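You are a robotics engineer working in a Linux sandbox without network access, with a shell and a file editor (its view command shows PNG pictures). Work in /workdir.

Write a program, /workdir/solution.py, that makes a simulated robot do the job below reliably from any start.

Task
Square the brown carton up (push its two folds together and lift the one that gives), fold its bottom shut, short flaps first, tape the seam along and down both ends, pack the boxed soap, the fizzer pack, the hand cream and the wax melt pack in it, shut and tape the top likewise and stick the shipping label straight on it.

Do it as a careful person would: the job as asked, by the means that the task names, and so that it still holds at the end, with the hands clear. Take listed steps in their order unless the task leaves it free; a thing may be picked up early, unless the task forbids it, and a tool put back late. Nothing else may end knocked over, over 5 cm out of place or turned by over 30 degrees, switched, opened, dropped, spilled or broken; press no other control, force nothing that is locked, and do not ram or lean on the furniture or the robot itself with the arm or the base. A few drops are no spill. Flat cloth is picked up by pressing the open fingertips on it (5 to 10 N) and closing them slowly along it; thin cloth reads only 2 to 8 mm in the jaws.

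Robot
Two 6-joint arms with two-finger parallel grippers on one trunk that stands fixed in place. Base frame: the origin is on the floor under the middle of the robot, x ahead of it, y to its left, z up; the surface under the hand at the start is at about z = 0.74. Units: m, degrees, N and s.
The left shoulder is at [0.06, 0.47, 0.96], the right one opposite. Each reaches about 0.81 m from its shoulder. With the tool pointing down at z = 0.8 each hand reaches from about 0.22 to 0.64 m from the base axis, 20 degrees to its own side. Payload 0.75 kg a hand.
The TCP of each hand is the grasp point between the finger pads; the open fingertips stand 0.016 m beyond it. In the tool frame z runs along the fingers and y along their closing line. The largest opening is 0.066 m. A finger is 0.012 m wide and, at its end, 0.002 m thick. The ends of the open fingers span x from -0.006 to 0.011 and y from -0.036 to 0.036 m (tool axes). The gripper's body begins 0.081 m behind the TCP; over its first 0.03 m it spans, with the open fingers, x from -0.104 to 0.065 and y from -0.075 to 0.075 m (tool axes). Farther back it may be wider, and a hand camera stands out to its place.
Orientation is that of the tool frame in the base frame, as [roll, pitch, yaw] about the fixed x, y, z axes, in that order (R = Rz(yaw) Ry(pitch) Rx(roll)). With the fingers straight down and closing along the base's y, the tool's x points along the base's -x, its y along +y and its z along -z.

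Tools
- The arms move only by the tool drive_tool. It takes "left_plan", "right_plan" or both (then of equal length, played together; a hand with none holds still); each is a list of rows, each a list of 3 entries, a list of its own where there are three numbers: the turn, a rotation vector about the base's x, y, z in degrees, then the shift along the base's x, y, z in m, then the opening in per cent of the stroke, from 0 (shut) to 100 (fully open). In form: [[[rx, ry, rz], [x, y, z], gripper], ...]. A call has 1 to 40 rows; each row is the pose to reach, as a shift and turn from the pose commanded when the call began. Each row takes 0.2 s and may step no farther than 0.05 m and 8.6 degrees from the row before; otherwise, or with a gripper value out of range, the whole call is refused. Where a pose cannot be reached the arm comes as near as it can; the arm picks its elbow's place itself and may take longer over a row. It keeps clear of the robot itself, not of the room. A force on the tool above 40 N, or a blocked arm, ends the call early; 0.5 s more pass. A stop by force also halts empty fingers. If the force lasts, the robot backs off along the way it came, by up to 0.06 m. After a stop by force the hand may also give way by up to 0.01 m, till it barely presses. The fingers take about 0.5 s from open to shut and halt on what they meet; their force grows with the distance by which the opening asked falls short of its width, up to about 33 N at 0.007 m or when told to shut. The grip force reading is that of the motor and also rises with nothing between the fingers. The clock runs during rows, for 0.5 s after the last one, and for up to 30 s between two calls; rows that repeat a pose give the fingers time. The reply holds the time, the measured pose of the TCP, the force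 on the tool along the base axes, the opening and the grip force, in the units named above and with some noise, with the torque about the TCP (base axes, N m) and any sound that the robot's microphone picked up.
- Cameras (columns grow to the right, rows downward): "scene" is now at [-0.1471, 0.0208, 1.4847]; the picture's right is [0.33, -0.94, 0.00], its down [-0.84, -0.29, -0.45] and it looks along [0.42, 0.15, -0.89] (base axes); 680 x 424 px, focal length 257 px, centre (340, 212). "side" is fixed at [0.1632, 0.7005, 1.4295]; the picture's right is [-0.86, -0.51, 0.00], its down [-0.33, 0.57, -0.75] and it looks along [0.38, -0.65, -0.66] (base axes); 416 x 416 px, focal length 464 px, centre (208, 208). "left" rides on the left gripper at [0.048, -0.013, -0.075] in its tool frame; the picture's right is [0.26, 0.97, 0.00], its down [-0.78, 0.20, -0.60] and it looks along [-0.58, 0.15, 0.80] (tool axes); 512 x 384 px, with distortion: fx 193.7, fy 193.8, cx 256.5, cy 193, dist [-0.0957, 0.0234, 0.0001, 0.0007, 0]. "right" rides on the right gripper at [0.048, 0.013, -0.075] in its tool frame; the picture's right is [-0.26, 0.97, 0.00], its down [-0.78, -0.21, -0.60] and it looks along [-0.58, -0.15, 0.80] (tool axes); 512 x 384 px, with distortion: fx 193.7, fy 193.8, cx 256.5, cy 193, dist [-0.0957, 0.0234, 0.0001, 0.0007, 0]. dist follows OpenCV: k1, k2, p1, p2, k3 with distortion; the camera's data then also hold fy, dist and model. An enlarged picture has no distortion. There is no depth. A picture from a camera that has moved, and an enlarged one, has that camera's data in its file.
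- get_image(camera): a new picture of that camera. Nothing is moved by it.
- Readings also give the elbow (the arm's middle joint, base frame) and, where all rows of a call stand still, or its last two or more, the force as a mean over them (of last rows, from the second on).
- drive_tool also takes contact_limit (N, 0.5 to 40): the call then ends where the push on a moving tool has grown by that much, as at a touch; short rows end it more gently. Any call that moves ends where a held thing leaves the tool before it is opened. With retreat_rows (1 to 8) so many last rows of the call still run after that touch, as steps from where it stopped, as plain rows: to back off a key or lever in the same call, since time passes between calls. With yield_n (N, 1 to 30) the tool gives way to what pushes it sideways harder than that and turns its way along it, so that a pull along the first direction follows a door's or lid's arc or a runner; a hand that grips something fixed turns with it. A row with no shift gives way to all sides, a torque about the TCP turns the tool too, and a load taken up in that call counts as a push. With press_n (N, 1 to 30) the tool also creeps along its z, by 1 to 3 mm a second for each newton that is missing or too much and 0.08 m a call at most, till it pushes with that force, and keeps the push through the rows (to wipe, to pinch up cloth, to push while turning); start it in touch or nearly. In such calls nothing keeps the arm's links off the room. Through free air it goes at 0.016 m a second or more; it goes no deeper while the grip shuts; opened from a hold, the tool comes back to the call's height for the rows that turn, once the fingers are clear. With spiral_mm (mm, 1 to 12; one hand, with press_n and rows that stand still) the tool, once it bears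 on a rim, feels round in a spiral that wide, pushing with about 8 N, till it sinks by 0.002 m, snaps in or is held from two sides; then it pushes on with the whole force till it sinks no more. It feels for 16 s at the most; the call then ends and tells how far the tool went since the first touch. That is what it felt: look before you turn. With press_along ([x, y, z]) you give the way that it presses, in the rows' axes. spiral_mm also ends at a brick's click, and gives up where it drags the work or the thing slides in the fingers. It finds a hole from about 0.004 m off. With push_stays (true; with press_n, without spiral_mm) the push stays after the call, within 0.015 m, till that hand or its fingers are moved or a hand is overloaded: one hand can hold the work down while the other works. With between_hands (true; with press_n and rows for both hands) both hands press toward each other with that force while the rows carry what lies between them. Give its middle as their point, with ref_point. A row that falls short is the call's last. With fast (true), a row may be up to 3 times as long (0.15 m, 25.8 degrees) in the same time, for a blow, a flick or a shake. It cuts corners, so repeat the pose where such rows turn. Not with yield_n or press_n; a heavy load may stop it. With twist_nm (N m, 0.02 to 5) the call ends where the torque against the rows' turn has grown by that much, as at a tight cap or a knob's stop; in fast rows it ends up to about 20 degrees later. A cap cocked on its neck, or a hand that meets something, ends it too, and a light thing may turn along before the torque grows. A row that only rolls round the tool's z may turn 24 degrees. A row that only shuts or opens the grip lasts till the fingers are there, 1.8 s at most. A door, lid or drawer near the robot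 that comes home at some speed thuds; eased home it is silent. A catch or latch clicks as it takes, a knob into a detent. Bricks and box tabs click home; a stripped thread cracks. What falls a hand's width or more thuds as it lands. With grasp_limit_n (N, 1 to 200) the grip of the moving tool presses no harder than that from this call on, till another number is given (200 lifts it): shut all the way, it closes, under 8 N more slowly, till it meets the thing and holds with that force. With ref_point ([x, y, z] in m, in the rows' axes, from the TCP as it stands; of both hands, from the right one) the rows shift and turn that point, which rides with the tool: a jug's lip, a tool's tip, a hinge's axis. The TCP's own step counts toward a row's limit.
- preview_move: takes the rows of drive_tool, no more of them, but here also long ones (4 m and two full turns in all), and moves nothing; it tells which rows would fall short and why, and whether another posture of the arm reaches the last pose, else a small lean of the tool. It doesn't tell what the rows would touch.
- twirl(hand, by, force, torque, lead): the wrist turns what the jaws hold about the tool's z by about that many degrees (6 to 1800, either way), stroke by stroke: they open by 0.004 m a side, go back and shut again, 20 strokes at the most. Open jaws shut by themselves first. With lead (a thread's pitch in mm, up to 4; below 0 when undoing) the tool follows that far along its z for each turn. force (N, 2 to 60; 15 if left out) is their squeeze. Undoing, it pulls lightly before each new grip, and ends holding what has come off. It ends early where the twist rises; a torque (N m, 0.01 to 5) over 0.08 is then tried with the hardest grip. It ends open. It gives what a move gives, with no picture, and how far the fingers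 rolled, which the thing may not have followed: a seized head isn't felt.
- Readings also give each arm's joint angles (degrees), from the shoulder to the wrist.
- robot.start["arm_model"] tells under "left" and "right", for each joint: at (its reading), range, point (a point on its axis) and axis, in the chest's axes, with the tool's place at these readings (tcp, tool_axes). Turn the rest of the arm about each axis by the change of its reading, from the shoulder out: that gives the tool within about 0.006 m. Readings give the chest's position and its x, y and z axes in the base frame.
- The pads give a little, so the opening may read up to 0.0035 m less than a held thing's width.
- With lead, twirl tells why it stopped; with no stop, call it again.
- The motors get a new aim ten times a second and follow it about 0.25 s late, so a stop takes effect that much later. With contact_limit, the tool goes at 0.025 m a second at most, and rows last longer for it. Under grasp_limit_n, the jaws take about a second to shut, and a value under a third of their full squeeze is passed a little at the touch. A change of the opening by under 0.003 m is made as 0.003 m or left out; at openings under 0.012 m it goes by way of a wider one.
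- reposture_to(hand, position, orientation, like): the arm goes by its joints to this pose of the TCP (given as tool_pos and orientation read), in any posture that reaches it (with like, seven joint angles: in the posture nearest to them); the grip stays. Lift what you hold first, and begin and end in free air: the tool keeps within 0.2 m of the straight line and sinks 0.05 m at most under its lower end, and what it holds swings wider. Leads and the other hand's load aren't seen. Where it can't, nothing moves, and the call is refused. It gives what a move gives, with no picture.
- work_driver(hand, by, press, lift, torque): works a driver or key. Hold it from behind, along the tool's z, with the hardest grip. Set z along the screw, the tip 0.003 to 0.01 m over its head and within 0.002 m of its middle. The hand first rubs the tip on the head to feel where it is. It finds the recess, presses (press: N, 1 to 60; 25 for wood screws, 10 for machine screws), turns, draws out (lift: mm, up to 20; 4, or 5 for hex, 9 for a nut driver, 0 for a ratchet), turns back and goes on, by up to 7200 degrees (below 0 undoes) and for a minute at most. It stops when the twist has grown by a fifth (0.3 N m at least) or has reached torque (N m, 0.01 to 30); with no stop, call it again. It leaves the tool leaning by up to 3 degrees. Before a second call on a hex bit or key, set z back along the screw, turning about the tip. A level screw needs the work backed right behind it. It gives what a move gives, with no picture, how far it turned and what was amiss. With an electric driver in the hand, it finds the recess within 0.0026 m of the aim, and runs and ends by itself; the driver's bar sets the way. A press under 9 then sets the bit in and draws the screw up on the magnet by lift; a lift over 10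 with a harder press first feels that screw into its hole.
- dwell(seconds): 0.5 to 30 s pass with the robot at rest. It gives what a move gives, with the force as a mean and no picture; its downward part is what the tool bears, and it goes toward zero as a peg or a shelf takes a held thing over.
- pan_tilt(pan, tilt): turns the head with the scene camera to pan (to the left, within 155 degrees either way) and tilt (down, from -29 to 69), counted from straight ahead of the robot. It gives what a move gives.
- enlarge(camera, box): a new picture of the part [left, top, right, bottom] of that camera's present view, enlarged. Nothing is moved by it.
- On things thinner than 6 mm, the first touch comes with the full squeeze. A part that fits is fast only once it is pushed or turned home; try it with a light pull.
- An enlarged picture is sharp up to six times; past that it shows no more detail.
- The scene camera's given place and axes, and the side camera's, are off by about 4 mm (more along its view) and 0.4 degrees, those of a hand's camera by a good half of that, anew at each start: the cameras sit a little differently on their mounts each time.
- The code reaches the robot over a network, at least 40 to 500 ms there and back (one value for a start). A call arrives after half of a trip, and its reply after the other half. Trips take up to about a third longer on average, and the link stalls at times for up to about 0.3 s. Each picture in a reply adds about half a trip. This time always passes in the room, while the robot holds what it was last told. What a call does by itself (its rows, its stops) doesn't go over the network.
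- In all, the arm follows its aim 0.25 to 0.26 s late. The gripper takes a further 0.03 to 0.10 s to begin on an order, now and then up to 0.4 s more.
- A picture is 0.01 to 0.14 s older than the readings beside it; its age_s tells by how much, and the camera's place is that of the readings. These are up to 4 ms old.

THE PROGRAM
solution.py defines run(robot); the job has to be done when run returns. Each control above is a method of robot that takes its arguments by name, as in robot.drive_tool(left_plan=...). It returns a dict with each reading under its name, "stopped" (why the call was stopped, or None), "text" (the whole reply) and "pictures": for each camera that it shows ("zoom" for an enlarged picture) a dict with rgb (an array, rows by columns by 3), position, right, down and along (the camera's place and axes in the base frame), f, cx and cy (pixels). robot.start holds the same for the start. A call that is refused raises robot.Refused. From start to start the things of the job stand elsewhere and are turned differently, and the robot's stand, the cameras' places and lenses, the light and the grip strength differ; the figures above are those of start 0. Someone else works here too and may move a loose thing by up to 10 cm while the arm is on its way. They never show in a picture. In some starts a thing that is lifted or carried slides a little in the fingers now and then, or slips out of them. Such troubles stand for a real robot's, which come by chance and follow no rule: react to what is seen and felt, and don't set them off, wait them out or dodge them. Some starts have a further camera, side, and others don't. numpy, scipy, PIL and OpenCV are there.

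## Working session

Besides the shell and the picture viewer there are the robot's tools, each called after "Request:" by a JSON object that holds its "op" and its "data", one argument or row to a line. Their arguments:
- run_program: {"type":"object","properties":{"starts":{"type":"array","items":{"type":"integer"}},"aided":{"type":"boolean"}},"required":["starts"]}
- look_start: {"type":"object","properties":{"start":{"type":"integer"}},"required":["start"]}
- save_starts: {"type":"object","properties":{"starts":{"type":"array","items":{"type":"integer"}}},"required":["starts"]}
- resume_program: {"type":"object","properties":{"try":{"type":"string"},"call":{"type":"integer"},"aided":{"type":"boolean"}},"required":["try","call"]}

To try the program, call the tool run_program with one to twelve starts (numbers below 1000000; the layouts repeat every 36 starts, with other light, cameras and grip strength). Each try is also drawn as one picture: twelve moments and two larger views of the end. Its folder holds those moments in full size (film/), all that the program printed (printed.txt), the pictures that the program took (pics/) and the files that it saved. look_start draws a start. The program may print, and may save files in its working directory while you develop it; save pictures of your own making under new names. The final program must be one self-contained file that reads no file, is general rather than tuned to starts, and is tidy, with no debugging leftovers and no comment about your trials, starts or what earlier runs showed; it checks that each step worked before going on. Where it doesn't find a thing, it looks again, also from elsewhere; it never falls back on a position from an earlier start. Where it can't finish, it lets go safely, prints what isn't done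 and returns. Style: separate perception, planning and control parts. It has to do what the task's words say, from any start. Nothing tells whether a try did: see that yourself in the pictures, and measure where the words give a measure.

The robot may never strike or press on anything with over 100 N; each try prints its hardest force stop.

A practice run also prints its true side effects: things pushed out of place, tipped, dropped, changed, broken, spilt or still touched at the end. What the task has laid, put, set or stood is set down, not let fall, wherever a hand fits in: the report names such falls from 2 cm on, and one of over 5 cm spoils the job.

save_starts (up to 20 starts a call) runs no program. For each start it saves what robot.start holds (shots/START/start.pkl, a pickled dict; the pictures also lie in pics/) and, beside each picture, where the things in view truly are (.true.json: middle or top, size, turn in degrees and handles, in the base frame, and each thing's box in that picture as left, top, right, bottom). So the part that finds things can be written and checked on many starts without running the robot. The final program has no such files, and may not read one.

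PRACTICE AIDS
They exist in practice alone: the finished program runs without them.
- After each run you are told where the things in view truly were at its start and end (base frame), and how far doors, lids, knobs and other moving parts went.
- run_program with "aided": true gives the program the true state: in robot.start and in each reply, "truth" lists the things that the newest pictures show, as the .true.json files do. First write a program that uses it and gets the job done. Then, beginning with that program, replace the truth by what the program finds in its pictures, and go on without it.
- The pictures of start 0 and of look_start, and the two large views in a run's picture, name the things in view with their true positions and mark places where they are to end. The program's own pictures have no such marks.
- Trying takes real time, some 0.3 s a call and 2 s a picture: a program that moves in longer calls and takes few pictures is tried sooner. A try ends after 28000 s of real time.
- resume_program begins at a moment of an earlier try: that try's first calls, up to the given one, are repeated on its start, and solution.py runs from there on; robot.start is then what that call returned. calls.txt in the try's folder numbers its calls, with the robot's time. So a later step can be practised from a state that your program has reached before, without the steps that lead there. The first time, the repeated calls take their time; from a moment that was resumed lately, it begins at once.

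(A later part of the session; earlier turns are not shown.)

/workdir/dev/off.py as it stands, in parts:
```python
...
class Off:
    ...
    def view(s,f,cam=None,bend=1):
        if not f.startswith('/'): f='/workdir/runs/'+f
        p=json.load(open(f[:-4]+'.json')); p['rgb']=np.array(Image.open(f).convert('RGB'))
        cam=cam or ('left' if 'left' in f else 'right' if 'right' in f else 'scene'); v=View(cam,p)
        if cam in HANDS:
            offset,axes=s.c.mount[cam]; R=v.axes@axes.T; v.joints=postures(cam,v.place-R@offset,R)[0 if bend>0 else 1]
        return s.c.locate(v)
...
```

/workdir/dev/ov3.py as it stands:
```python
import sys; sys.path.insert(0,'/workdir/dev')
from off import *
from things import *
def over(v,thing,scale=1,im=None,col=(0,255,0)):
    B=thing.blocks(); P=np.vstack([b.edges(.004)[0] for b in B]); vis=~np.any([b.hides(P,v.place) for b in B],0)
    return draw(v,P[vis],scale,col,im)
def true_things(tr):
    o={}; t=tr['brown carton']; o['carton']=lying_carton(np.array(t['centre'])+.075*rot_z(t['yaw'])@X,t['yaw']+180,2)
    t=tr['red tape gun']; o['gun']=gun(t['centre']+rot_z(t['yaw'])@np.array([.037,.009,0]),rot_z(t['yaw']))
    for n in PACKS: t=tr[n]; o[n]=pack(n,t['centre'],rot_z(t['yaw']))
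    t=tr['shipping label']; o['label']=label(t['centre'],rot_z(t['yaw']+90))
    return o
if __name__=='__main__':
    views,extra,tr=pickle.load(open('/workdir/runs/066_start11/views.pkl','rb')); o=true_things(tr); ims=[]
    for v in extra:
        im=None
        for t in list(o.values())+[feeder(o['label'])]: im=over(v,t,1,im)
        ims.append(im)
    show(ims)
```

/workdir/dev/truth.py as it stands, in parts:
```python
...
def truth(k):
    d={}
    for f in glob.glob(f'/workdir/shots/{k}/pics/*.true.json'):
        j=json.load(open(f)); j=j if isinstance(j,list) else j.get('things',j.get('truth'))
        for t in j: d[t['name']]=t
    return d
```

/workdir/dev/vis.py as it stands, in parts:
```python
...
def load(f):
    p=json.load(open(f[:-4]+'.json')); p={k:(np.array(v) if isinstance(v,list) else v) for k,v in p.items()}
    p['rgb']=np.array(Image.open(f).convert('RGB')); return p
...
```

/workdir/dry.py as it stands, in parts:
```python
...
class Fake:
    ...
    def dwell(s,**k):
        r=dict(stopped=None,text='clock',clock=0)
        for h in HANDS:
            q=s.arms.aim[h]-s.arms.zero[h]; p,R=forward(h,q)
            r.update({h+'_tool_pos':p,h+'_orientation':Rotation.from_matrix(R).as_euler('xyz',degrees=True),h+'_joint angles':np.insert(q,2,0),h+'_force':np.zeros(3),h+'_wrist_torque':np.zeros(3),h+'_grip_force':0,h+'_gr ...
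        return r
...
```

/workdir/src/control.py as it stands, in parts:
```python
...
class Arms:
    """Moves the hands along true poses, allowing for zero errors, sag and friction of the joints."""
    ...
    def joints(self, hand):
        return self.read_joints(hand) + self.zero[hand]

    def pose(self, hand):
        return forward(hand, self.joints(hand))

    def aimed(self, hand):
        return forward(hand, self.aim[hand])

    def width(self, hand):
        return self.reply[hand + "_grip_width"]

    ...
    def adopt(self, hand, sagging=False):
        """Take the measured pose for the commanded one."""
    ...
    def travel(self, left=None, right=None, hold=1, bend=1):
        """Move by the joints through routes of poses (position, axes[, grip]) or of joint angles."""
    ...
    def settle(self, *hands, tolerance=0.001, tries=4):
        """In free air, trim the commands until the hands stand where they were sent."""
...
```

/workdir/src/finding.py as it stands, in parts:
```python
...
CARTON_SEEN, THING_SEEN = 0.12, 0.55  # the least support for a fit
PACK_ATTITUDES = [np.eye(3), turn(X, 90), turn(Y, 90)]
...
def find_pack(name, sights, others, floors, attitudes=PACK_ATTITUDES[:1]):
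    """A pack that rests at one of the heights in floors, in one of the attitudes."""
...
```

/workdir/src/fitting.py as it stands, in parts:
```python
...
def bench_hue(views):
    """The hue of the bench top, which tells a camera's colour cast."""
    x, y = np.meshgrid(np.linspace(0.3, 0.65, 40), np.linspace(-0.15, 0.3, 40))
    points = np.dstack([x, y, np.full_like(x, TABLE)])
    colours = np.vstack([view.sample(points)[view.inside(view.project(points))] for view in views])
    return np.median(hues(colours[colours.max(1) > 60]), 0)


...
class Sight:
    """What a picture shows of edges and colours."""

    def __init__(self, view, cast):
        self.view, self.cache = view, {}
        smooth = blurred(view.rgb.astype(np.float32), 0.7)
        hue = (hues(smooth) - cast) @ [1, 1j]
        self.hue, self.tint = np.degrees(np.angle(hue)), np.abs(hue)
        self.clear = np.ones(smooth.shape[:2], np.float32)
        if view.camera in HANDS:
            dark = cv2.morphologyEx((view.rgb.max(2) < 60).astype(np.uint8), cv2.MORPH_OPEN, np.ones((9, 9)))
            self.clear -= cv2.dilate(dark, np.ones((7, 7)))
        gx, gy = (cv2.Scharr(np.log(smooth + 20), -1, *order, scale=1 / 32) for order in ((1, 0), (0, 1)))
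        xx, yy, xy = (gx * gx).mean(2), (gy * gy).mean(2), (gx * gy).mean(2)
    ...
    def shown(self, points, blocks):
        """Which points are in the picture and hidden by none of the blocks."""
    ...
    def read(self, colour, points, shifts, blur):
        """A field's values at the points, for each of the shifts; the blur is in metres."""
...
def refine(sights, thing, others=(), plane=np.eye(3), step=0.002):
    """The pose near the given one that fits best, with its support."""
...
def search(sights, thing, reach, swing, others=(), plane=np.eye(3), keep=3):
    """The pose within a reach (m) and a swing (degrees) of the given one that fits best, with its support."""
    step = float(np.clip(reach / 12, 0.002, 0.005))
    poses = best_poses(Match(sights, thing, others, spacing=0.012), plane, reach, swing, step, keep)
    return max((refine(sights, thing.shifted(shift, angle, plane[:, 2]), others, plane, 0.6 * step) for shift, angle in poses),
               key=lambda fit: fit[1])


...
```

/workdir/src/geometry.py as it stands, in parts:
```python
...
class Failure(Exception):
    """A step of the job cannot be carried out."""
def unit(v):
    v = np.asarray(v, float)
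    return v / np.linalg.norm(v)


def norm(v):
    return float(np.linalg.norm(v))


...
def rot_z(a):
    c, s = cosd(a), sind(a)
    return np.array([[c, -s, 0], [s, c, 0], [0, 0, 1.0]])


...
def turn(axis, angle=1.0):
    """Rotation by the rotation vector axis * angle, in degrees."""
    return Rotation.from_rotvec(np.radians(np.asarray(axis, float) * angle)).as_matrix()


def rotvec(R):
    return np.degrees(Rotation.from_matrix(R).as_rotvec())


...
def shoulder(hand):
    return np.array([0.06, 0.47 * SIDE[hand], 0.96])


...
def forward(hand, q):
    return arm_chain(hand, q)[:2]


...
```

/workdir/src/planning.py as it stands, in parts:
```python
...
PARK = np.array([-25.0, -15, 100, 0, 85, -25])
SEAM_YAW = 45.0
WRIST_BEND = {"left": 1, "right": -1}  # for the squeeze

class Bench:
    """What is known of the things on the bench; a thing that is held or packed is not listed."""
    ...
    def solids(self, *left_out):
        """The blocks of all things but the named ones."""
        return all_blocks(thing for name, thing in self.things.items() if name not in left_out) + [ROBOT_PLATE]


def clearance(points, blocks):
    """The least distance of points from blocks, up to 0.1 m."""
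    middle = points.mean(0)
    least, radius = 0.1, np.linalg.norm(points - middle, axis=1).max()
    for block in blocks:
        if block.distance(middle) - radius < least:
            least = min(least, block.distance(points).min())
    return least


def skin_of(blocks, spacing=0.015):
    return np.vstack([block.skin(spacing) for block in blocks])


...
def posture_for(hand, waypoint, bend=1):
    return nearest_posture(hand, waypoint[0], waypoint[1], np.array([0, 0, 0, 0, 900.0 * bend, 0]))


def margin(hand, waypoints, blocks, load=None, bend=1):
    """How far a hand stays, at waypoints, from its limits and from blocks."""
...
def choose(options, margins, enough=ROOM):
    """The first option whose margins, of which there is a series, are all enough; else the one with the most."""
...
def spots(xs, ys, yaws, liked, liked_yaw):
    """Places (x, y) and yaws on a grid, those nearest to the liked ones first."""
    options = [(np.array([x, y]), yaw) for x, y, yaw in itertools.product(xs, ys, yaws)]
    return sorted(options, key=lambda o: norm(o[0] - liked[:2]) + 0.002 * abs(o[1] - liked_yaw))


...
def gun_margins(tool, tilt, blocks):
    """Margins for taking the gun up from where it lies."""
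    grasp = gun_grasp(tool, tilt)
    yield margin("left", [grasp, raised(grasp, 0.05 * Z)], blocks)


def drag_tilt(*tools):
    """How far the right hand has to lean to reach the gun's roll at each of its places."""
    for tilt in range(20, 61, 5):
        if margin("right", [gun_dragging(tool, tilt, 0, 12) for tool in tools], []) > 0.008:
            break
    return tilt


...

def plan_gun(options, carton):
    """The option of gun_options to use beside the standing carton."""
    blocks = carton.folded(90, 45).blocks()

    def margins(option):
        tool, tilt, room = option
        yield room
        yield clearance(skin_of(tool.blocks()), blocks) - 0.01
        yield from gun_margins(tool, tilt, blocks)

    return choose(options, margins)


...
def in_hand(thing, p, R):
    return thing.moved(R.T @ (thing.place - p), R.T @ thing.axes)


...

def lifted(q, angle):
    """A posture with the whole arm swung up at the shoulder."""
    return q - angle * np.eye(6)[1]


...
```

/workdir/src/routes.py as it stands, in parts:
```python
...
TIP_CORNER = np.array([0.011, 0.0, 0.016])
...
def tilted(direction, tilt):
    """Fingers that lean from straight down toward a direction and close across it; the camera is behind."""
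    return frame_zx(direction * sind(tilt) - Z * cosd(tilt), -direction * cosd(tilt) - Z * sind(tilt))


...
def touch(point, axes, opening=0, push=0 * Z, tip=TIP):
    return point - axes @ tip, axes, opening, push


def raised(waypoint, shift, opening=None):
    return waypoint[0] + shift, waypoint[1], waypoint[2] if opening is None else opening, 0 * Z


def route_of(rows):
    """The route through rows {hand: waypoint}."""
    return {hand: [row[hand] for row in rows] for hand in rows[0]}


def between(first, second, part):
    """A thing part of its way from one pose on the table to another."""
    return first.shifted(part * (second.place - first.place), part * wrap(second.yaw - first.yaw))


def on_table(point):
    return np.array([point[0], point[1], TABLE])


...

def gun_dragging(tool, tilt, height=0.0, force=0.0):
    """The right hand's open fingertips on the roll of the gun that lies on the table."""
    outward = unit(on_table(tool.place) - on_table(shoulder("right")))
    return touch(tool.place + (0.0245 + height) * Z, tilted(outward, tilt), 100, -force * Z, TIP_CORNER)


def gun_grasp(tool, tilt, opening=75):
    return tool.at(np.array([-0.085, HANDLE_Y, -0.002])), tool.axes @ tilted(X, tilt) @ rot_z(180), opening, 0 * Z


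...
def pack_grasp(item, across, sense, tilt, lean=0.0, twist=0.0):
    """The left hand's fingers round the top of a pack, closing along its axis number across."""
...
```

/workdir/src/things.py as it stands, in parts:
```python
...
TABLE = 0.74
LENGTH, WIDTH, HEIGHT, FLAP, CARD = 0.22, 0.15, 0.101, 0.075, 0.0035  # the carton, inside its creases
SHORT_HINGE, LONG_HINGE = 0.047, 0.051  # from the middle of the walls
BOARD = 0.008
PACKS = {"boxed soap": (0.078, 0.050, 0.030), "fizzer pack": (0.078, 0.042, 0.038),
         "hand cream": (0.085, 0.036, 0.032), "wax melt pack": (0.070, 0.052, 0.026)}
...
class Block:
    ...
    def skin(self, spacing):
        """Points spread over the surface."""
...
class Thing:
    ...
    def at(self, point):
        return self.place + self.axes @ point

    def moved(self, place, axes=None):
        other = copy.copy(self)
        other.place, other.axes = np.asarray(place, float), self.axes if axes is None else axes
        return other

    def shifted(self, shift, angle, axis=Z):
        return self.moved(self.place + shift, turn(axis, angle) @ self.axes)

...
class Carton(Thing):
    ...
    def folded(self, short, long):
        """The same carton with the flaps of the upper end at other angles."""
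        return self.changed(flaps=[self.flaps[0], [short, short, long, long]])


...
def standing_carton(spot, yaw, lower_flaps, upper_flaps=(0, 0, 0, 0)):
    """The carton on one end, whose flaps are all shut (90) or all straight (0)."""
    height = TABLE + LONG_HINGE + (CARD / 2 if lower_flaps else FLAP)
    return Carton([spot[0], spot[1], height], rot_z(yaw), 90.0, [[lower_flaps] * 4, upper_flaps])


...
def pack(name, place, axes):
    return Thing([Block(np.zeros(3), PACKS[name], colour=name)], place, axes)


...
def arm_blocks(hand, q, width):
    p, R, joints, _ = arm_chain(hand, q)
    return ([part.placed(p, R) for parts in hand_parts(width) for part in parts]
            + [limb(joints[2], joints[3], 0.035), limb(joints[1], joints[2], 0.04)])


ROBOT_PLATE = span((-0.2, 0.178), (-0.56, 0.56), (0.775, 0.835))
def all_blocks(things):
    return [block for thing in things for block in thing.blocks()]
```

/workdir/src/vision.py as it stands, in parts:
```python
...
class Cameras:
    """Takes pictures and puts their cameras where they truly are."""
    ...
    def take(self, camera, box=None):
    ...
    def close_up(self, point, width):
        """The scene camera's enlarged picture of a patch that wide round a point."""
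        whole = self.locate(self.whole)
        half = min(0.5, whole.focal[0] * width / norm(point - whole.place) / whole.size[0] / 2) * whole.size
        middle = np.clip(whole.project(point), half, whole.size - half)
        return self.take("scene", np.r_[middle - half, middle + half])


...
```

```bash
cd /workdir; python3 - <<'E'
s=open('src/fitting.py').read()
s=s.replace('''    """What a picture shows of edges and colours."""

    def __init__(self, view, cast):
        self.view, self.cache = view, {}
''','''    """What a picture shows of edges and colours; screens are the blocks of the arms in front of its camera."""

    def __init__(self, view, cast, screens=()):
        self.view, self.screens, self.cache = view, list(screens), {}
''').replace("        for block in blocks:\n            shown[shown]","        for block in blocks + self.screens:\n            shown[shown]")
open('src/fitting.py','w').write(s)
s=open('src/routes.py').read()
old=s[s.index("def gun_dragging"):s.index("def gun_grasp")]
s=s.replace(old,'''def dragging(hand, thing, tilt, height=0.0, force=0.0):
    """Fingertips on top of a thing, to drag it: the right hand's on the gun's roll, the left hand's on a pack."""
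    outward = unit(on_table(thing.place) - on_table(shoulder(hand)))
    top = max(block.skin(1)[:, 2].max() for block in thing.blocks())
    point = np.r_[thing.place[:2], top + height]
    return touch(point, tilted(outward, tilt), 100 if hand == "right" else 30, -force * Z, TIP_CORNER)


''')
open('src/routes.py','w').write(s)
s=open('src/planning.py').read()
old=s[s.index("def drag_tilt"):s.index("def plan_gun(")]
s=s.replace(old,'''def drag_tilt(hand, *poses):
    """How far a hand has to lean to reach the top of a thing in each of its poses; None if it cannot."""
    for tilt in range(20, 61, 5):
        if margin(hand, [dragging(hand, pose, tilt, 0, 12) for pose in poses], []) > 0.006:
            return tilt
    return None


def gun_options(bench):
    """Poses to which the gun can be dragged and there be taken, each with the hand's tilt and its margin."""
    now, blocks = bench.things["gun"], bench.solids("gun", "carton")
    places = spots(np.arange(0.46, 0.66, 0.02), np.arange(-0.16, 0.07, 0.02), (0, 10, 20), now.place, 0)
    options = []
    for tool in [now] + [now.moved(np.r_[spot, now.place[2]], rot_z(angle) @ now.axes) for spot, angle in places]:
        rooms = {tilt: min(gun_margins(tool, tilt, blocks)) for tilt in (50, 40, 30)}
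        way = np.inf
        if tool is not now and max(rooms.values()) > 0:
            way = min(clearance(skin_of(between(now, tool, part).blocks()), blocks) for part in (0.5, 1))
            way = way if drag_tilt("right", tool) else 0
        options += [(tool, tilt, min(room, way)) for tilt, room in rooms.items() if min(room, way) > 0]
    return options


''')
s=s.replace('''def lifted(q, angle):''','''def plan_view(hand, point, facing, blocks):
    """A pose from which a hand's camera sees a point, best of all from the side of a direction."""
    options = [touch(point - distance * axes[:, 2], axes, 100) for swing in (0, 30, -30, 60, -60) for tilt in (45, 30, 60)
               for distance in (0.14, 0.2) for spin in (0, 180) for axes in [tilted(rot_z(swing) @ -facing, tilt) @ rot_z(spin)]]
    return choose(options, lambda option: [margin(hand, [option], blocks)], 0.025)


def plan_pack_grasp(item, blocks):
    """A waypoint from which the left hand takes a pack, and the pack's pose in the shut hand."""
    size = 2 * item.parts[0].half
    sides = [k for k in range(3) if size[k] < 0.055 and abs(item.axes[2, k]) < 0.5]
    options = sorted(itertools.product(sides, (1, -1), (25, 12, 35), (0, 8, -8, 15, -15), (0, 10, -10, 20, -20)),
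                     key=lambda o: abs(o[2] - 25) + 2 * abs(o[3]) + 1.2 * abs(o[4]))

    def margins(option):
        grasp = pack_grasp(item, *option)
        yield margin("left", [grasp, raised(grasp, 0.04 * Z)], blocks)

    option, room = choose(options, margins, 0.005)
    return (pack_grasp(item, *option), in_hand(item, *pack_grasp(item, *option[:3])[:2])), room


def plan_pack_drag(item, blocks):
    """A place, nearer to the left shoulder, from which a pack can be taken."""
    inward = unit(on_table(shoulder("left")) - on_table(item.place))
    options = [item.shifted(distance * rot_z(swing) @ inward, 0) for distance in (0.04, 0.06, 0.08, 0.11, 0.14) for swing in (0, 25, -25)]

    def margins(goal):
        yield min(clearance(skin_of(between(item, goal, part).blocks()) + 0.01 * Z, blocks) for part in (0.3, 0.6, 1))
        yield plan_pack_grasp(goal, blocks)[1]

    return choose(options, margins, 0.005)


def plan_pack_place(name, held, carton, blocks):
    """The waypoints that bring a held pack down to its place in the carton, and its pose there."""
    end, side = PACK_PLACES[name]
    along, aside = np.sign(end) * carton.axes[:, 0], np.sign(side) * carton.axes[:, 1]
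    across = held.axes[:, np.abs(held.axes[1]).argmax()]
    longest = held.axes[:, 0] * np.sign(held.axes[0, 0] * -1 + held.axes[2, 0] * 0.3)
    flat = np.column_stack([along, np.cross(Z, along), Z]) @ np.column_stack(
        [longest, across * np.sign(across[1]), np.cross(longest, across * np.sign(across[1]))]).T
    middle = carton.at(np.array([end, side, CARD / 2 - SHORT_HINGE]))

    def lowered(lean, pitch):
        R = turn(np.cross(aside, Z), lean) @ turn(np.cross(Z, along), pitch) @ flat
        item = held.moved(middle + np.abs((R @ held.axes)[2]) @ held.parts[0].half * Z, R @ held.axes)
        p = item.place - R @ held.place
        inward = carton.place - middle
        inward[2] = 0
        return [(p + height * Z + part * inward, R, None, 0 * Z) for height, part in ((0.2, 0.45), (0.08, 0.25), (0.03, 0), (0, 0))]

    def margins(waypoints):
        yield margin("left", [(p, R, 75, push) for p, R, _, push in waypoints], blocks)

    waypoints, room = choose((lowered(lean, pitch) for pitch in (0, 10, 20, -10, 30) for lean in (16, 22)), margins, 0.004)
    return (waypoints, held.moved(middle + np.abs((flat @ held.axes)[2]) @ held.parts[0].half * Z, flat @ held.axes)), room


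def lifted(q, angle):''')
s=s.replace('''WRIST_BEND =''','''PACK_PLACES = {"boxed soap": (-0.046, -0.032), "fizzer pack": (-0.046, 0.036), "hand cream": (0.046, -0.038),
               "wax melt pack": (0.046, 0.03)}  # along and across the carton
WRIST_BEND =''')
open('src/planning.py','w').write(s)
E
cat > dev/t4.py <<'E'
import sys,time; sys.path.insert(0,'/workdir/dev')
from ov3 import *
from planning import *
L=pickle.load(open('/workdir/dev/lay23.pkl','rb'))
for k in [int(a) for a in sys.argv[1:]] or range(23):
    o=dict(L[k]); clutter=o.pop('clutter'); b=Bench(o,o.pop('edge')); t0=time.time(); s=f'{k:2} '
    o['carton']=standing_carton((max(.335,b.edge+.085),.06),45,90).folded(0,-58)
    for n in sorted(PACKS,key=lambda n:norm(o[n].place-shoulder('left'))):
        (g,held),m=plan_pack_grasp(o[n],b.solids(n,'board')); s+=f'| {n[:4]} {m*1000:.0f} '
        if m<.002:
            goal,m=plan_pack_drag(o[n],b.solids(n,'board')); s+=f'drag {norm(goal.place-o[n].place):.2f} {m*1000:.0f} '; o[n]=goal; (g,held),m=plan_pack_grasp(o[n],b.solids(n,'board'))
        (w,it),m=plan_pack_place(n,held,o['carton'],b.solids(n)); o[n]=it; s+=f't{np.degrees(np.arccos(-g[1][2,2])):.0f} put t{np.degrees(np.arccos(-w[-1][1][2,2])):.0f} {m*1000:.0f} '
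    print(s,f'{time.time()-t0:.0f}s',flush=True)
E
python3 dev/t4.py
```

```text
 0 | boxe 18 t25 put t29 6 | fizz 16 t25 put t22 5 | hand 29 t25 put t22 3 | wax  36 t25 put t29 3  0s
 1 | fizz 10 t25 put t29 5 | wax  26 t25 put t29 3 | boxe 5 t25 put t29 3 | hand 8 t25 put t22 3  0s
 2 | wax  14 t25 put t29 3 | fizz 5 t25 put t29 5 | hand 18 t25 put t22 3 | boxe 8 t26 put t29 3  0s
 3 | wax  10 t25 put t29 3 | hand 6 t25 put t22 3 | fizz 11 t26 put t29 5 | boxe 9 t29 put t29 3  0s
 4 | hand 18 t25 put t22 3 | wax  10 t25 put t29 3 | fizz 14 t25 put t29 5 | boxe 14 t25 put t29 3  0s
 5 | hand 18 t25 put t22 3 | boxe 20 t25 put t29 6 | wax  10 t25 put t29 3 | fizz 45 t25 put t22 5  0s
 6 | hand 6 t12 put t20 3 | boxe 8 t25 put t29 6 | wax  5 t25 put t29 3 | fizz 19 t25 put t22 5  0s
 7 | wax  10 t25 put t29 3 | hand 18 t25 put t22 3 | fizz 35 t25 put t29 5 | boxe 16 t25 put t29 3  0s
 8 | fizz 8 t25 put t29 5 | wax  39 t25 put t29 3 | boxe 7 t25 put t29 3 | hand 8 t35 put t29 2  0s
 9 | boxe 8 t29 put t29 6 | fizz 10 t26 put t22 5 | hand -77 drag 0.06 13 t29 put t22 3 | wax  -69 drag 0.06 7 t29 put t29 3  1s
10 | hand 18 t25 put t22 3 | boxe 31 t25 put t29 6 | wax  10 t25 put t29 3 | fizz 13 t35 put t29 5  0s
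11 | wax  13 t25 put t29 3 | fizz 7 t25 put t29 5 | hand 17 t25 put t22 3 | boxe 9 t35 put t29 5  0s
12 | hand 6 t12 put t20 3 | boxe 20 t25 put t29 6 | wax  9 t14 put t27 5 | fizz 43 t25 put t22 5  0s
13 | boxe 18 t12 put t27 7 | hand 12 t25 put t22 3 | fizz 16 t25 put t22 5 | wax  7 t25 put t29 3  0s
14 | wax  10 t25 put t29 3 | hand 17 t25 put t22 3 | fizz 9 t26 put t29 5 | boxe 6 t25 put t29 3  0s
15 | boxe 18 t25 put t29 6 | fizz 16 t25 put t22 5 | hand 13 t14 put t20 3 | wax  8 t26 put t29 3  0s
16 | hand 7 t12 put t20 3 | boxe 10 t25 put t29 6 | wax  10 t25 put t29 3 | fizz 40 t25 put t22 5  0s
17 | boxe 18 t25 put t29 6 | fizz 15 t25 put t22 5 | hand 13 t25 put t22 3 | wax  24 t25 put t29 3  0s
18 | wax  13 t25 put t29 3 | hand 16 t25 put t22 3 | fizz 8 t26 put t29 5 | boxe 6 t29 put t29 3  0s
19 | fizz 5 t25 put t29 5 | wax  7 t35 put t29 5 | boxe 12 t25 put t29 3 | hand 14 t25 put t22 3  0s
20 | fizz 16 t25 put t29 5 | wax  14 t12 put t27 5 | boxe 18 t25 put t29 3 | hand 23 t25 put t22 3  0s
21 | boxe 12 t25 put t29 6 | hand 6 t12 put t20 3 | fizz 16 t25 put t22 5 | wax  9 t25 put t29 3  0s
22 | boxe 4 t36 put t29 7 | hand 7 t25 put t22 3 | fizz 7 t25 put t22 5 | wax  11 t25 put t29 3  1s
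```

```bash
cd /workdir
rm src/survey.py.bak 2>/dev/null; mv src/survey.py dev/survey.py
cat > src/worker.py <<'E'
from finding import *
from planning import *

# ======================================================================
# Control: looking, moving about and moving things
# ======================================================================

SURVEY_POSTURES = np.array([[13.0, 11, 112, 76, 47, -120], [10, 18, 106, 63, 56, -133], [4, -6, 115, 42, 63, -139],
                            [67, 48, 54, -86, 79, -131], [75, 53, 56, -93, 87, -12], [64, 37, 57, -61, 62, 132],
                            [10, -38, 140, 41, 49, 38], [-7, 23, 107, 81, 87, 49]])
SURVEY_PATCHES = np.array([[0.8, 0.0, 0.88], [0.58, 0.3, 0.76], [0.4, -0.24, 0.79], [0.35, 0.05, 0.74],
                           [0.6, -0.02, 0.76], [0.6, 0.6, 0.79]])
OTHER = {"left": "right", "right": "left"}


def gap(first, second):
    """How far two poses of a thing are apart, counting a degree as 2 mm."""
    return norm(first.place - second.place) + 0.002 * norm(rotvec(first.axes @ second.axes.T))


def checked(plan, what, least=-0.008):
    """The option of a plan (option, margin), if there is room for it."""
    option, room = plan
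    if option is None or room < least:
        raise Failure(f"there is no room to {what}")
    return option


class Worker:
    """The robot with what it knows of the bench."""

    def __init__(self, robot):
        self.robot = robot
        self.arms = Arms(robot)
        self.cameras = Cameras(robot, self.arms)
        self.bench, self.things, self.cast = None, {}, {}
        self.held = dict.fromkeys(HANDS)  # name, and the thing in tool axes

    # ---- looking

    def arm(self, hand):
        blocks = arm_blocks(hand, self.arms.joints(hand), self.arms.width(hand))
        return blocks + (self.carried(hand).blocks() if self.held[hand] else [])

    def carried(self, hand):
        (p, R), thing = self.arms.pose(hand), self.held[hand][1]
        return thing.moved(p + R @ thing.place, R @ thing.axes)

    def sight(self, view):
        screens = [block for hand in HANDS if hand != view.camera
                   for block in arm_blocks(hand, self.arms.joints(hand), self.arms.width(hand))]
        return Sight(view, self.cast[view.camera], screens + [ROBOT_PLATE])

    def look(self, point, width):
        return self.sight(self.cameras.close_up(np.asarray(point, float), width))

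    def glance(self, hand):
        return self.sight(self.cameras.take(hand))

    def look_from(self, hand, point, facing):
        """Take a hand to where its camera sees a point, from the side of a direction if it can."""
        self.go(hand, checked(plan_view(hand, point, facing, self.obstacles(hand)), "look from nearby", 0.005), hold=2)
        return self.glance(hand)

    def round_about(self, *left_out):
        return all_blocks(thing for name, thing in self.things.items() if name not in left_out + ("unknown",))

    def calibrate(self):
        """Look at the bench from all round, and learn from that where the hands and cameras truly are."""
        self.arms.reply = self.robot.pan_tilt(pan=5, tilt=50)
        self.arms.travel(left=[PARK], right=[PARK])
        self.cameras.take("scene")
        views = [self.cameras.close_up(point, 0.45) for point in SURVEY_PATCHES]
        for hand in HANDS:
            for posture in SURVEY_POSTURES:
                self.arms.travel(**{hand: [posture]}, hold=2)
                views.append(self.cameras.take(hand))
            self.arms.travel(**{hand: [PARK]})
        support = calibrate(self.cameras, views)
        for hand in HANDS:
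            self.arms.adopt(hand, sagging=True)
        for camera in self.cameras.error:
            own = [view.camera == camera for view in views]
            if support[own].sum() < 20:
                raise Failure(f"the {camera} camera saw too little to be calibrated")
            self.cast[camera] = bench_hue(list(itertools.compress(views, own)))

    def seek(self, name, finder, point, width):
        """Find a thing round a point; failing that in a wider view with the arms away, then from the hands."""
        def with_arms_away():
            self.park(*HANDS)
            return self.look(point, 2 * width)

        def from_hand(hand):
            return self.look_from(hand, np.asarray(point, float), unit(on_table(shoulder(hand)) - on_table(point)))

        near = "left" if point[1] > 0 else "right"
        for looking in (lambda: self.look(point, width), with_arms_away, lambda: from_hand(near), lambda: from_hand(OTHER[near])):
            thing = finder([looking()], self.round_about(name))
            if thing is not None:
                self.things[name] = thing
                return thing
        raise Failure(f"the {name} is not to be seen")

    def track(self, name, *hands):
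        """Bring a resting thing's pose up to date, also through the cameras of hands; tells how far it was off."""
        thing, others = self.things[name], self.round_about(name)
        sights = [self.look(thing.place, 0.62 if name in ("carton", "gun") else 0.3)] + [self.glance(hand) for hand in hands]
        if name == "carton":
            fits = [search(sights, thing, 0.015, 6, others), search(sights[:1], thing, 0.12, 24, others)]
            found = best_fit([fits[0], refine(sights, fits[1][0], others)], CARTON_SEEN)
        else:
            found = best_fit([search(sights, thing, 0.012, 8, others)], THING_SEEN + 0.1)
        self.things[name] = found or self.find_again(name)
        return gap(thing, self.things[name])

    def find_again(self, name):
        last = self.things[name]
        if name == "carton":
            return self.seek(name, lambda sights, others: best_fit([search(sights, last, 0.15, 45, others)], CARTON_SEEN), last.place, 0.6)
        if name in PACKS:
            floors = (TABLE, TABLE + BOARD)
            return self.seek(name, lambda sights, others: find_pack(name, sights, others, floors, PACK_ATTITUDES), last.place, 0.5)
        return self.seek(name, {"gun": find_gun, "label": find_label}[name], last.place, 0.6)

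    def check_hold(self, hand, sights):
        """Fit the pose of what a hand holds, which may have slid between the pads; tells how far it was off."""
        name, before = self.held[hand]
        p, R = self.arms.pose(hand)
        found = best_fit([search(sights, self.carried(hand), 0.02, 25, self.round_about(), R[:, [2, 0, 1]])], 0.4)
        if found is None:
            raise Failure(f"the {name} is not seen in the {hand} hand")
        self.held[hand] = name, in_hand(found, p, R)
        return gap(before, self.held[hand][1])

    # ---- moving

    def obstacles(self, hand):
        return (self.bench.solids() if self.bench else [ROBOT_PLATE]) + self.arm(OTHER[hand])

    def ensure(self, done):
        if not done:
            raise Failure("a move ended early: " + (self.arms.reply["stopped"] or "out of reach"))

    def go(self, hand, goal, bend=1, hold=1):
        """Take a hand through free air to a waypoint or a posture."""
        opening = self.arms.grip[hand]
        if not isinstance(goal, np.ndarray):
            goal, opening = posture_for(hand, goal, bend), opening if goal[2] is None else goal[2]
        if np.abs(goal - self.arms.aim[hand]).max() > 0.5 or opening != self.arms.grip[hand]:
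            load = skin_of(self.held[hand][1].blocks(), 0.025) if self.held[hand] else None
            way, _ = plan_transit(hand, self.arms.aim[hand], goal, opening, self.obstacles(hand), load)
            self.ensure(self.arms.travel(**{hand: way[:-1] + [(*forward(hand, goal), opening)]}, hold=hold, bend=np.sign(goal[4])))

    def go_both(self, row, bends=None):
        for hand in HANDS:
            self.go(hand, row[hand], bends[hand] if bends else 1)

    def park(self, *hands):
        for hand in hands:
            self.go(hand, PARK)

    def move(self, hand, waypoints, **options):
        self.ensure(self.arms.move(**{hand: waypoints}, **options))

    def move_both(self, rows, **options):
        self.ensure(self.arms.move(**route_of(rows), **options))

    def withdraw(self, hand, shift):
        """End any push, then shift a hand."""
        p, R = self.arms.aimed(hand)
        self.move(hand, [(p, R, None, 0 * Z), (p + shift, R)], step=0.015)

    def lag(self, hand):
        return self.arms.aimed(hand)[0] - self.arms.pose(hand)[0]

    def wait(self, seconds):
        self.arms.reply = self.robot.dwell(seconds=seconds)

    def drag(self, hand, name, goal, force):
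        """Press on top of a thing and drag it over the table to a pose."""
        for _ in range(3):
            start = self.things[name]
            tilt = drag_tilt(hand, start, goal)
            if tilt is None:
                raise Failure(f"the {name} is out of reach")
            self.go(hand, dragging(hand, start, tilt, 0.04))
            self.arms.settle(hand)
            if self.track(name, hand) < 0.012:
                break
        start = self.things[name]
        poses = [between(start, goal, part) for part in np.linspace(0, 1, 6)]
        self.move(hand, [dragging(hand, start, tilt, 0.008)] + [dragging(hand, pose, tilt, 0, force) for pose in poses], step=0.008, hold=2)
        self.move(hand, [dragging(hand, goal, tilt), dragging(hand, goal, tilt, 0.05)], step=0.01)
        self.things[name] = goal
        self.things[name] = search([self.look(goal.place, 0.6), self.glance(hand)], goal, 0.06, 30, self.round_about(name))[0]
E
cat > dev/h.py <<'E'
"""dev harness: counts calls, keeps the truth, saves the job between steps"""
import sys,os,pickle,io,time,json
sys.path.insert(0,'/workdir/src'); sys.path.insert(0,'/workdir/dev')
import numpy as np
np.set_printoptions(precision=3, suppress=True, linewidth=200)
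import worker,finding,fitting,planning
from worker import *
class Tap:
    def __init__(s,robot,n=0): s.r=robot; s.n=n; s.start=robot.start; s.Refused=robot.Refused; s.truth={}; s.fresh={}; s.note(robot.start); s.log=open('dev.log','a')
    def note(s,r):
        s.fresh={t['name']:t for t in r.get('truth') or []}; s.truth.update(s.fresh)
    def say(s,*a): print(f'[{s.n}]',*a,file=s.log,flush=True)
    def __getattr__(s,k):
        if k.startswith('__'): raise AttributeError(k)
        def f(**kw):
            s.n+=1; r=getattr(s.r,k)(**kw); s.note(r)
            if k not in('enlarge','get_image'):
                odd=[l[:140] for l in r['text'].split('\n') if l and not l.startswith(('clock','left_','right_','chest','head','left joints','right joints','stops so far'))]
                if odd: s.say(k,odd)
            return r
        return f
class P(pickle.Pickler):
    def persistent_id(s,o): return 'robot' if isinstance(o,Tap) else None
def save(job,name):
    with open(name+'.pkl','wb') as f: P(f).dump((job,job.robot.n))
    job.robot.say('SAVED',name)
def load(path,tap):
    u=pickle.Unpickler(open(path,'rb')); u.persistent_load=lambda _:tap; job,n=u.load()
    if tap is not None:
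        tap.n=n
        if 'left_tool_pos' in tap.start: job.arms.reply=tap.start
    return job
def fmt(t): return f'({t.place[0]:.3f},{t.place[1]:.3f},{t.place[2]:.3f} y{t.yaw:.1f})'+(f' sh{t.shear:.0f} fl{t.flaps[1].round().astype(int).tolist()}' if isinstance(t,Carton) else '') if isinstance(t,Thing) else str(t)
def true_state(tap,name):
    T=tap.fresh
    if name=='carton':
        o=[f"{T['brown carton']['centre']} y{T['brown carton']['yaw']} t{T['brown carton']['tilt']}"] if 'brown carton' in T else []
        return ' '.join(o+sorted(''.join(w[:1] if i else w[:2] for i,w in enumerate(n.split()[2:]))+f"={t['now']:.0f}" for n,t in T.items() if 'now' in t and abs(t['now'])>.5 and 'back wall' not in n))
    t=T.get({'gun':'red tape gun','label':'shipping label'}.get(name,name))
    if not t: return ''
    c=np.array(t['centre'])+(rot_z(t['yaw'])@np.array([.037,.009,0]) if name=='gun' else 0)
    return f"{c} y{t['yaw']} t{t['tilt']}"
def instrument(tap):
    bf=finding.best_fit
    def best_fit(fits,least):
        r=bf(fits,least); tap.say('  fit',np.round(sorted([f[1] for f in fits])[::-1][:3],2),fmt(r)); return r
    ch=worker.checked
    def checked(plan,what,*a):
        o=plan[0]; tap.say('  plan',what,round(plan[1]*1000),fmt(o) if isinstance(o,Thing) else ''); return ch(plan,what,*a)
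    pt=planning.plan_transit
    def plan_transit(hand,*a):
        r=pt(hand,*a)
        if r[1]<0 or len(r[0])>1: tap.say('  transit',hand,len(r[0]),round(r[1]*1000))
        return r
    for m in list(sys.modules.values()):
        if getattr(m,'__file__','') and '/workdir/src' in str(m.__file__):
            for k,v in(('best_fit',best_fit),('checked',checked),('plan_transit',plan_transit)):
                if hasattr(m,k): setattr(m,k,v)
    tr=Worker.track
    def track(s,name,*h):
        r=tr(s,name,*h); tap.say(' track',name,f'{r*1000:.0f}',fmt(s.things[name]),'| true',true_state(tap,name)); return r
    Worker.track=track
    sk=Worker.seek
    def seek(s,name,*a):
        r=sk(s,name,*a); tap.say(' seek',name,fmt(r),'| true',true_state(tap,name)); return r
    Worker.seek=seek
E
cat > solution.py <<'E'
import sys; sys.path.insert(0,'/workdir/dev')
from h import *
def run(robot):
    tap=Tap(robot,47); instrument(tap)
    import x
    st,err,mount,whole=pickle.load(open('/workdir/runs/066_start11/s.pkl','rb')); views,extra,tr=pickle.load(open('/workdir/runs/066_start11/views.pkl','rb'))
    w=Worker.__new__(Worker); w.robot=tap; a=Arms.__new__(Arms); a.__dict__.update(st); a.robot=tap; a.reply=tap.dwell(seconds=.5); w.arms=a
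    c=Cameras.__new__(Cameras); c.robot,c.arms,c.error,c.mount,c.whole=tap,a,err,mount,whole; w.cameras=c
    w.bench,w.things,w.held=None,{},dict.fromkeys(HANDS); w.cast={k:bench_hue([v for v in views if v.camera==k]) for k in err}
    w.seek('carton',find_flat_carton,(.35,.05,.74),.7); w.seek('gun',find_gun,(.62,-.05,.77),.55); w.seek('label',find_label,(.37,-.24,.8),.4)
    s=w.look((.58,.3,.76),.55)
    for n in PACKS: w.things[n]=find_pack(n,[s],[],[.748])
    w.bench=Bench(w.things,.24); home=w.things['gun']
    for goal in (home.moved([.58,-.03,home.place[2]],rot_z(-85)),home):
        w.drag('right','gun',goal,12); print('want',fmt(goal),'got',fmt(w.things['gun']),true_state(tap,'gun'))
    w.park('right')
    print(open('dev.log').read())
E
```

```text
(no output)
```

Request:
{"op": "resume_program", "data": {
  "try": "066_start11",
  "call": 47,
  "aided": true
}}

```text
start 11: the program ran to its end; ended at 177 s after 28 calls; force stops 0; side effects: none; picture: runs/067_start11/film.png
truly, at the start (base frame, m): brown carton middle [0.413, 0.078, 0.742], turned -84.0 degrees; boxed soap middle [0.683, 0.194, 0.763], turned 121.0 degrees; brown carton inside top [0.369, 0.074, 0.818], turned -84.0 degrees; fizzer pack middle [0.63, 0.283, 0.767], turned 121.0 degrees; hand cream middle [0.612, 0.154, 0.764], turned 121.0 degrees; wax melt pack middle [0.56, 0.245, 0.761], turned 121.0 degrees; shipping label middle [0.361, -0.267, 0.815], turned -103.0 degrees; brown carton back bottom flap middle [0.339, -0.08, 0.751], turned to 0.0 degrees (shut 90.0, open 0.0); pink rosette middle [0.538, 0.474, 0.786], turned -90.0 degrees; brown carton back wall middle [0.428, -0.071, 0.751], turned to 178.0 degrees (shut 90.0, open 0.0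); brown carton front bottom flap middle [0.325, 0.069, 0.742], turned to 0.0 degrees (shut 90.0, open 0.0); brown carton left bottom flap middle [0.325, 0.105, 0.748], turned to 0.0 degrees (shut 90.0, open 0.0); brown carton left wall middle [0.41, 0.113, 0.748], turned to 2.0 degrees (shut 90.0, open 0.0); label feeder middle [0.386, -0.272, 0.777], turned -103.0 degrees; brown carton left top flap middle [0.494, 0.121, 0.748], turned to 0.0 degrees (shut 90.0, open 0.0); hat box price card middle [0.612, 0.47, 0.783], turned -90.0 degrees
truly, at the end (base frame, m): brown carton middle [0.39, 0.101, 0.742], turned -80.0 degrees; boxed soap middle [0.683, 0.194, 0.763], turned 121.0 degrees; brown carton inside top [0.346, 0.094, 0.818], turned -80.0 degrees; fizzer pack middle [0.63, 0.283, 0.767], turned 121.0 degrees; hand cream middle [0.612, 0.154, 0.764], turned 121.0 degrees; wax melt pack middle [0.56, 0.245, 0.761], turned 121.0 degrees; shipping label middle [0.361, -0.267, 0.815], turned -103.0 degrees; pink rosette middle [0.538, 0.474, 0.786], turned -90.0 degrees; hat box price card middle [0.612, 0.47, 0.783], turned -90.0 degrees; green foam riser middle [0.618, 0.577, 0.777], turned -90.0 degrees
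truly, parts that move: brown carton back bottom flap turns from 90 (shut) to 0 (open) degrees: 0 at the start, 0 to 0 on the way, 0 at the end; brown carton back wall turns from 90 (shut) to 0 (open) degrees: 178 at the start, 178 to 178 on the way, 178 at the end; brown carton front bottom flap turns from 90 (shut) to 0 (open) degrees: 0 at the start, 0 to 0 on the way, 0 at the end; brown carton left bottom flap turns from 90 (shut) to 0 (open) degrees: 0 at the start, 0 to 0 on the way, 0 at the end; brown carton left wall turns from 90 (shut) to 0 (open) degrees: 2 at the start, 2 to 2 on the way, 2 at the end; brown carton left top flap turns from 90 (shut) to 0 (open) degrees: 0 at the start, 0 to 0 on the way, 0 at the end; brown carton front top flap turns from 90 (shut) to 0 (open) degrees: 0 at the start, 0 to 0 on the way, -0 at the end; brown carton back top flap turns from 90 (shut) to 0 (open) degrees: 0 at the start, 0 to 0 on the way, -0 at the end
want (0.580,-0.030,0.769 y-85.0) got (0.600,-0.046,0.769 y-88.8) [ 0.6006 -0.0438  0.769 ] y-89.0 t0
want (0.636,-0.199,0.769 y-101.8) got (0.631,-0.184,0.769 y-101.4) [ 0.6338 -0.182   0.769 ] y-101.0 t0
[49]   fit [0.33] (0.419,0.003,0.746 y95.1) sh2 fl[0, 0, 0, 0]
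[49]  seek carton (0.419,0.003,0.746 y95.1) sh2 fl[0, 0, 0, 0] | true [0.413, 0.078, 0.742] y-84.0 t0
[50]   fit [0.92 0.18] (0.636,-0.199,0.769 y-101.8)
[50]  seek gun (0.636,-0.199,0.769 y-101.8) | true 
[51]   fit [1.14] (0.357,-0.266,0.815 y-13.7)
[51]  seek label (0.357,-0.266,0.815 y-13.7) | true [ 0.361 -0.267  0.815] y-103.0 t0
[52]   fit [0.91] (0.681,0.190,0.763 y-60.3)
[52]   fit [0.93] (0.629,0.279,0.767 y-60.3)
[52]   fit [0.96 0.31 0.18] (0.610,0.151,0.764 y-59.7)
[52]   fit [0.92] (0.559,0.242,0.761 y-60.0)
[59]   fit [0.83] (0.636,-0.199,0.769 y-101.8)
[59]  track gun 0 (0.636,-0.199,0.769 y-101.8) | true [ 0.6381 -0.1971  0.769 ] y-102.0 t0
[70]   fit [0.86] (0.600,-0.046,0.769 y-88.8)
[70]  track gun 0 (0.600,-0.046,0.769 y-88.8) | true [ 0.6006 -0.0438  0.769 ] y-89.0 t0
```

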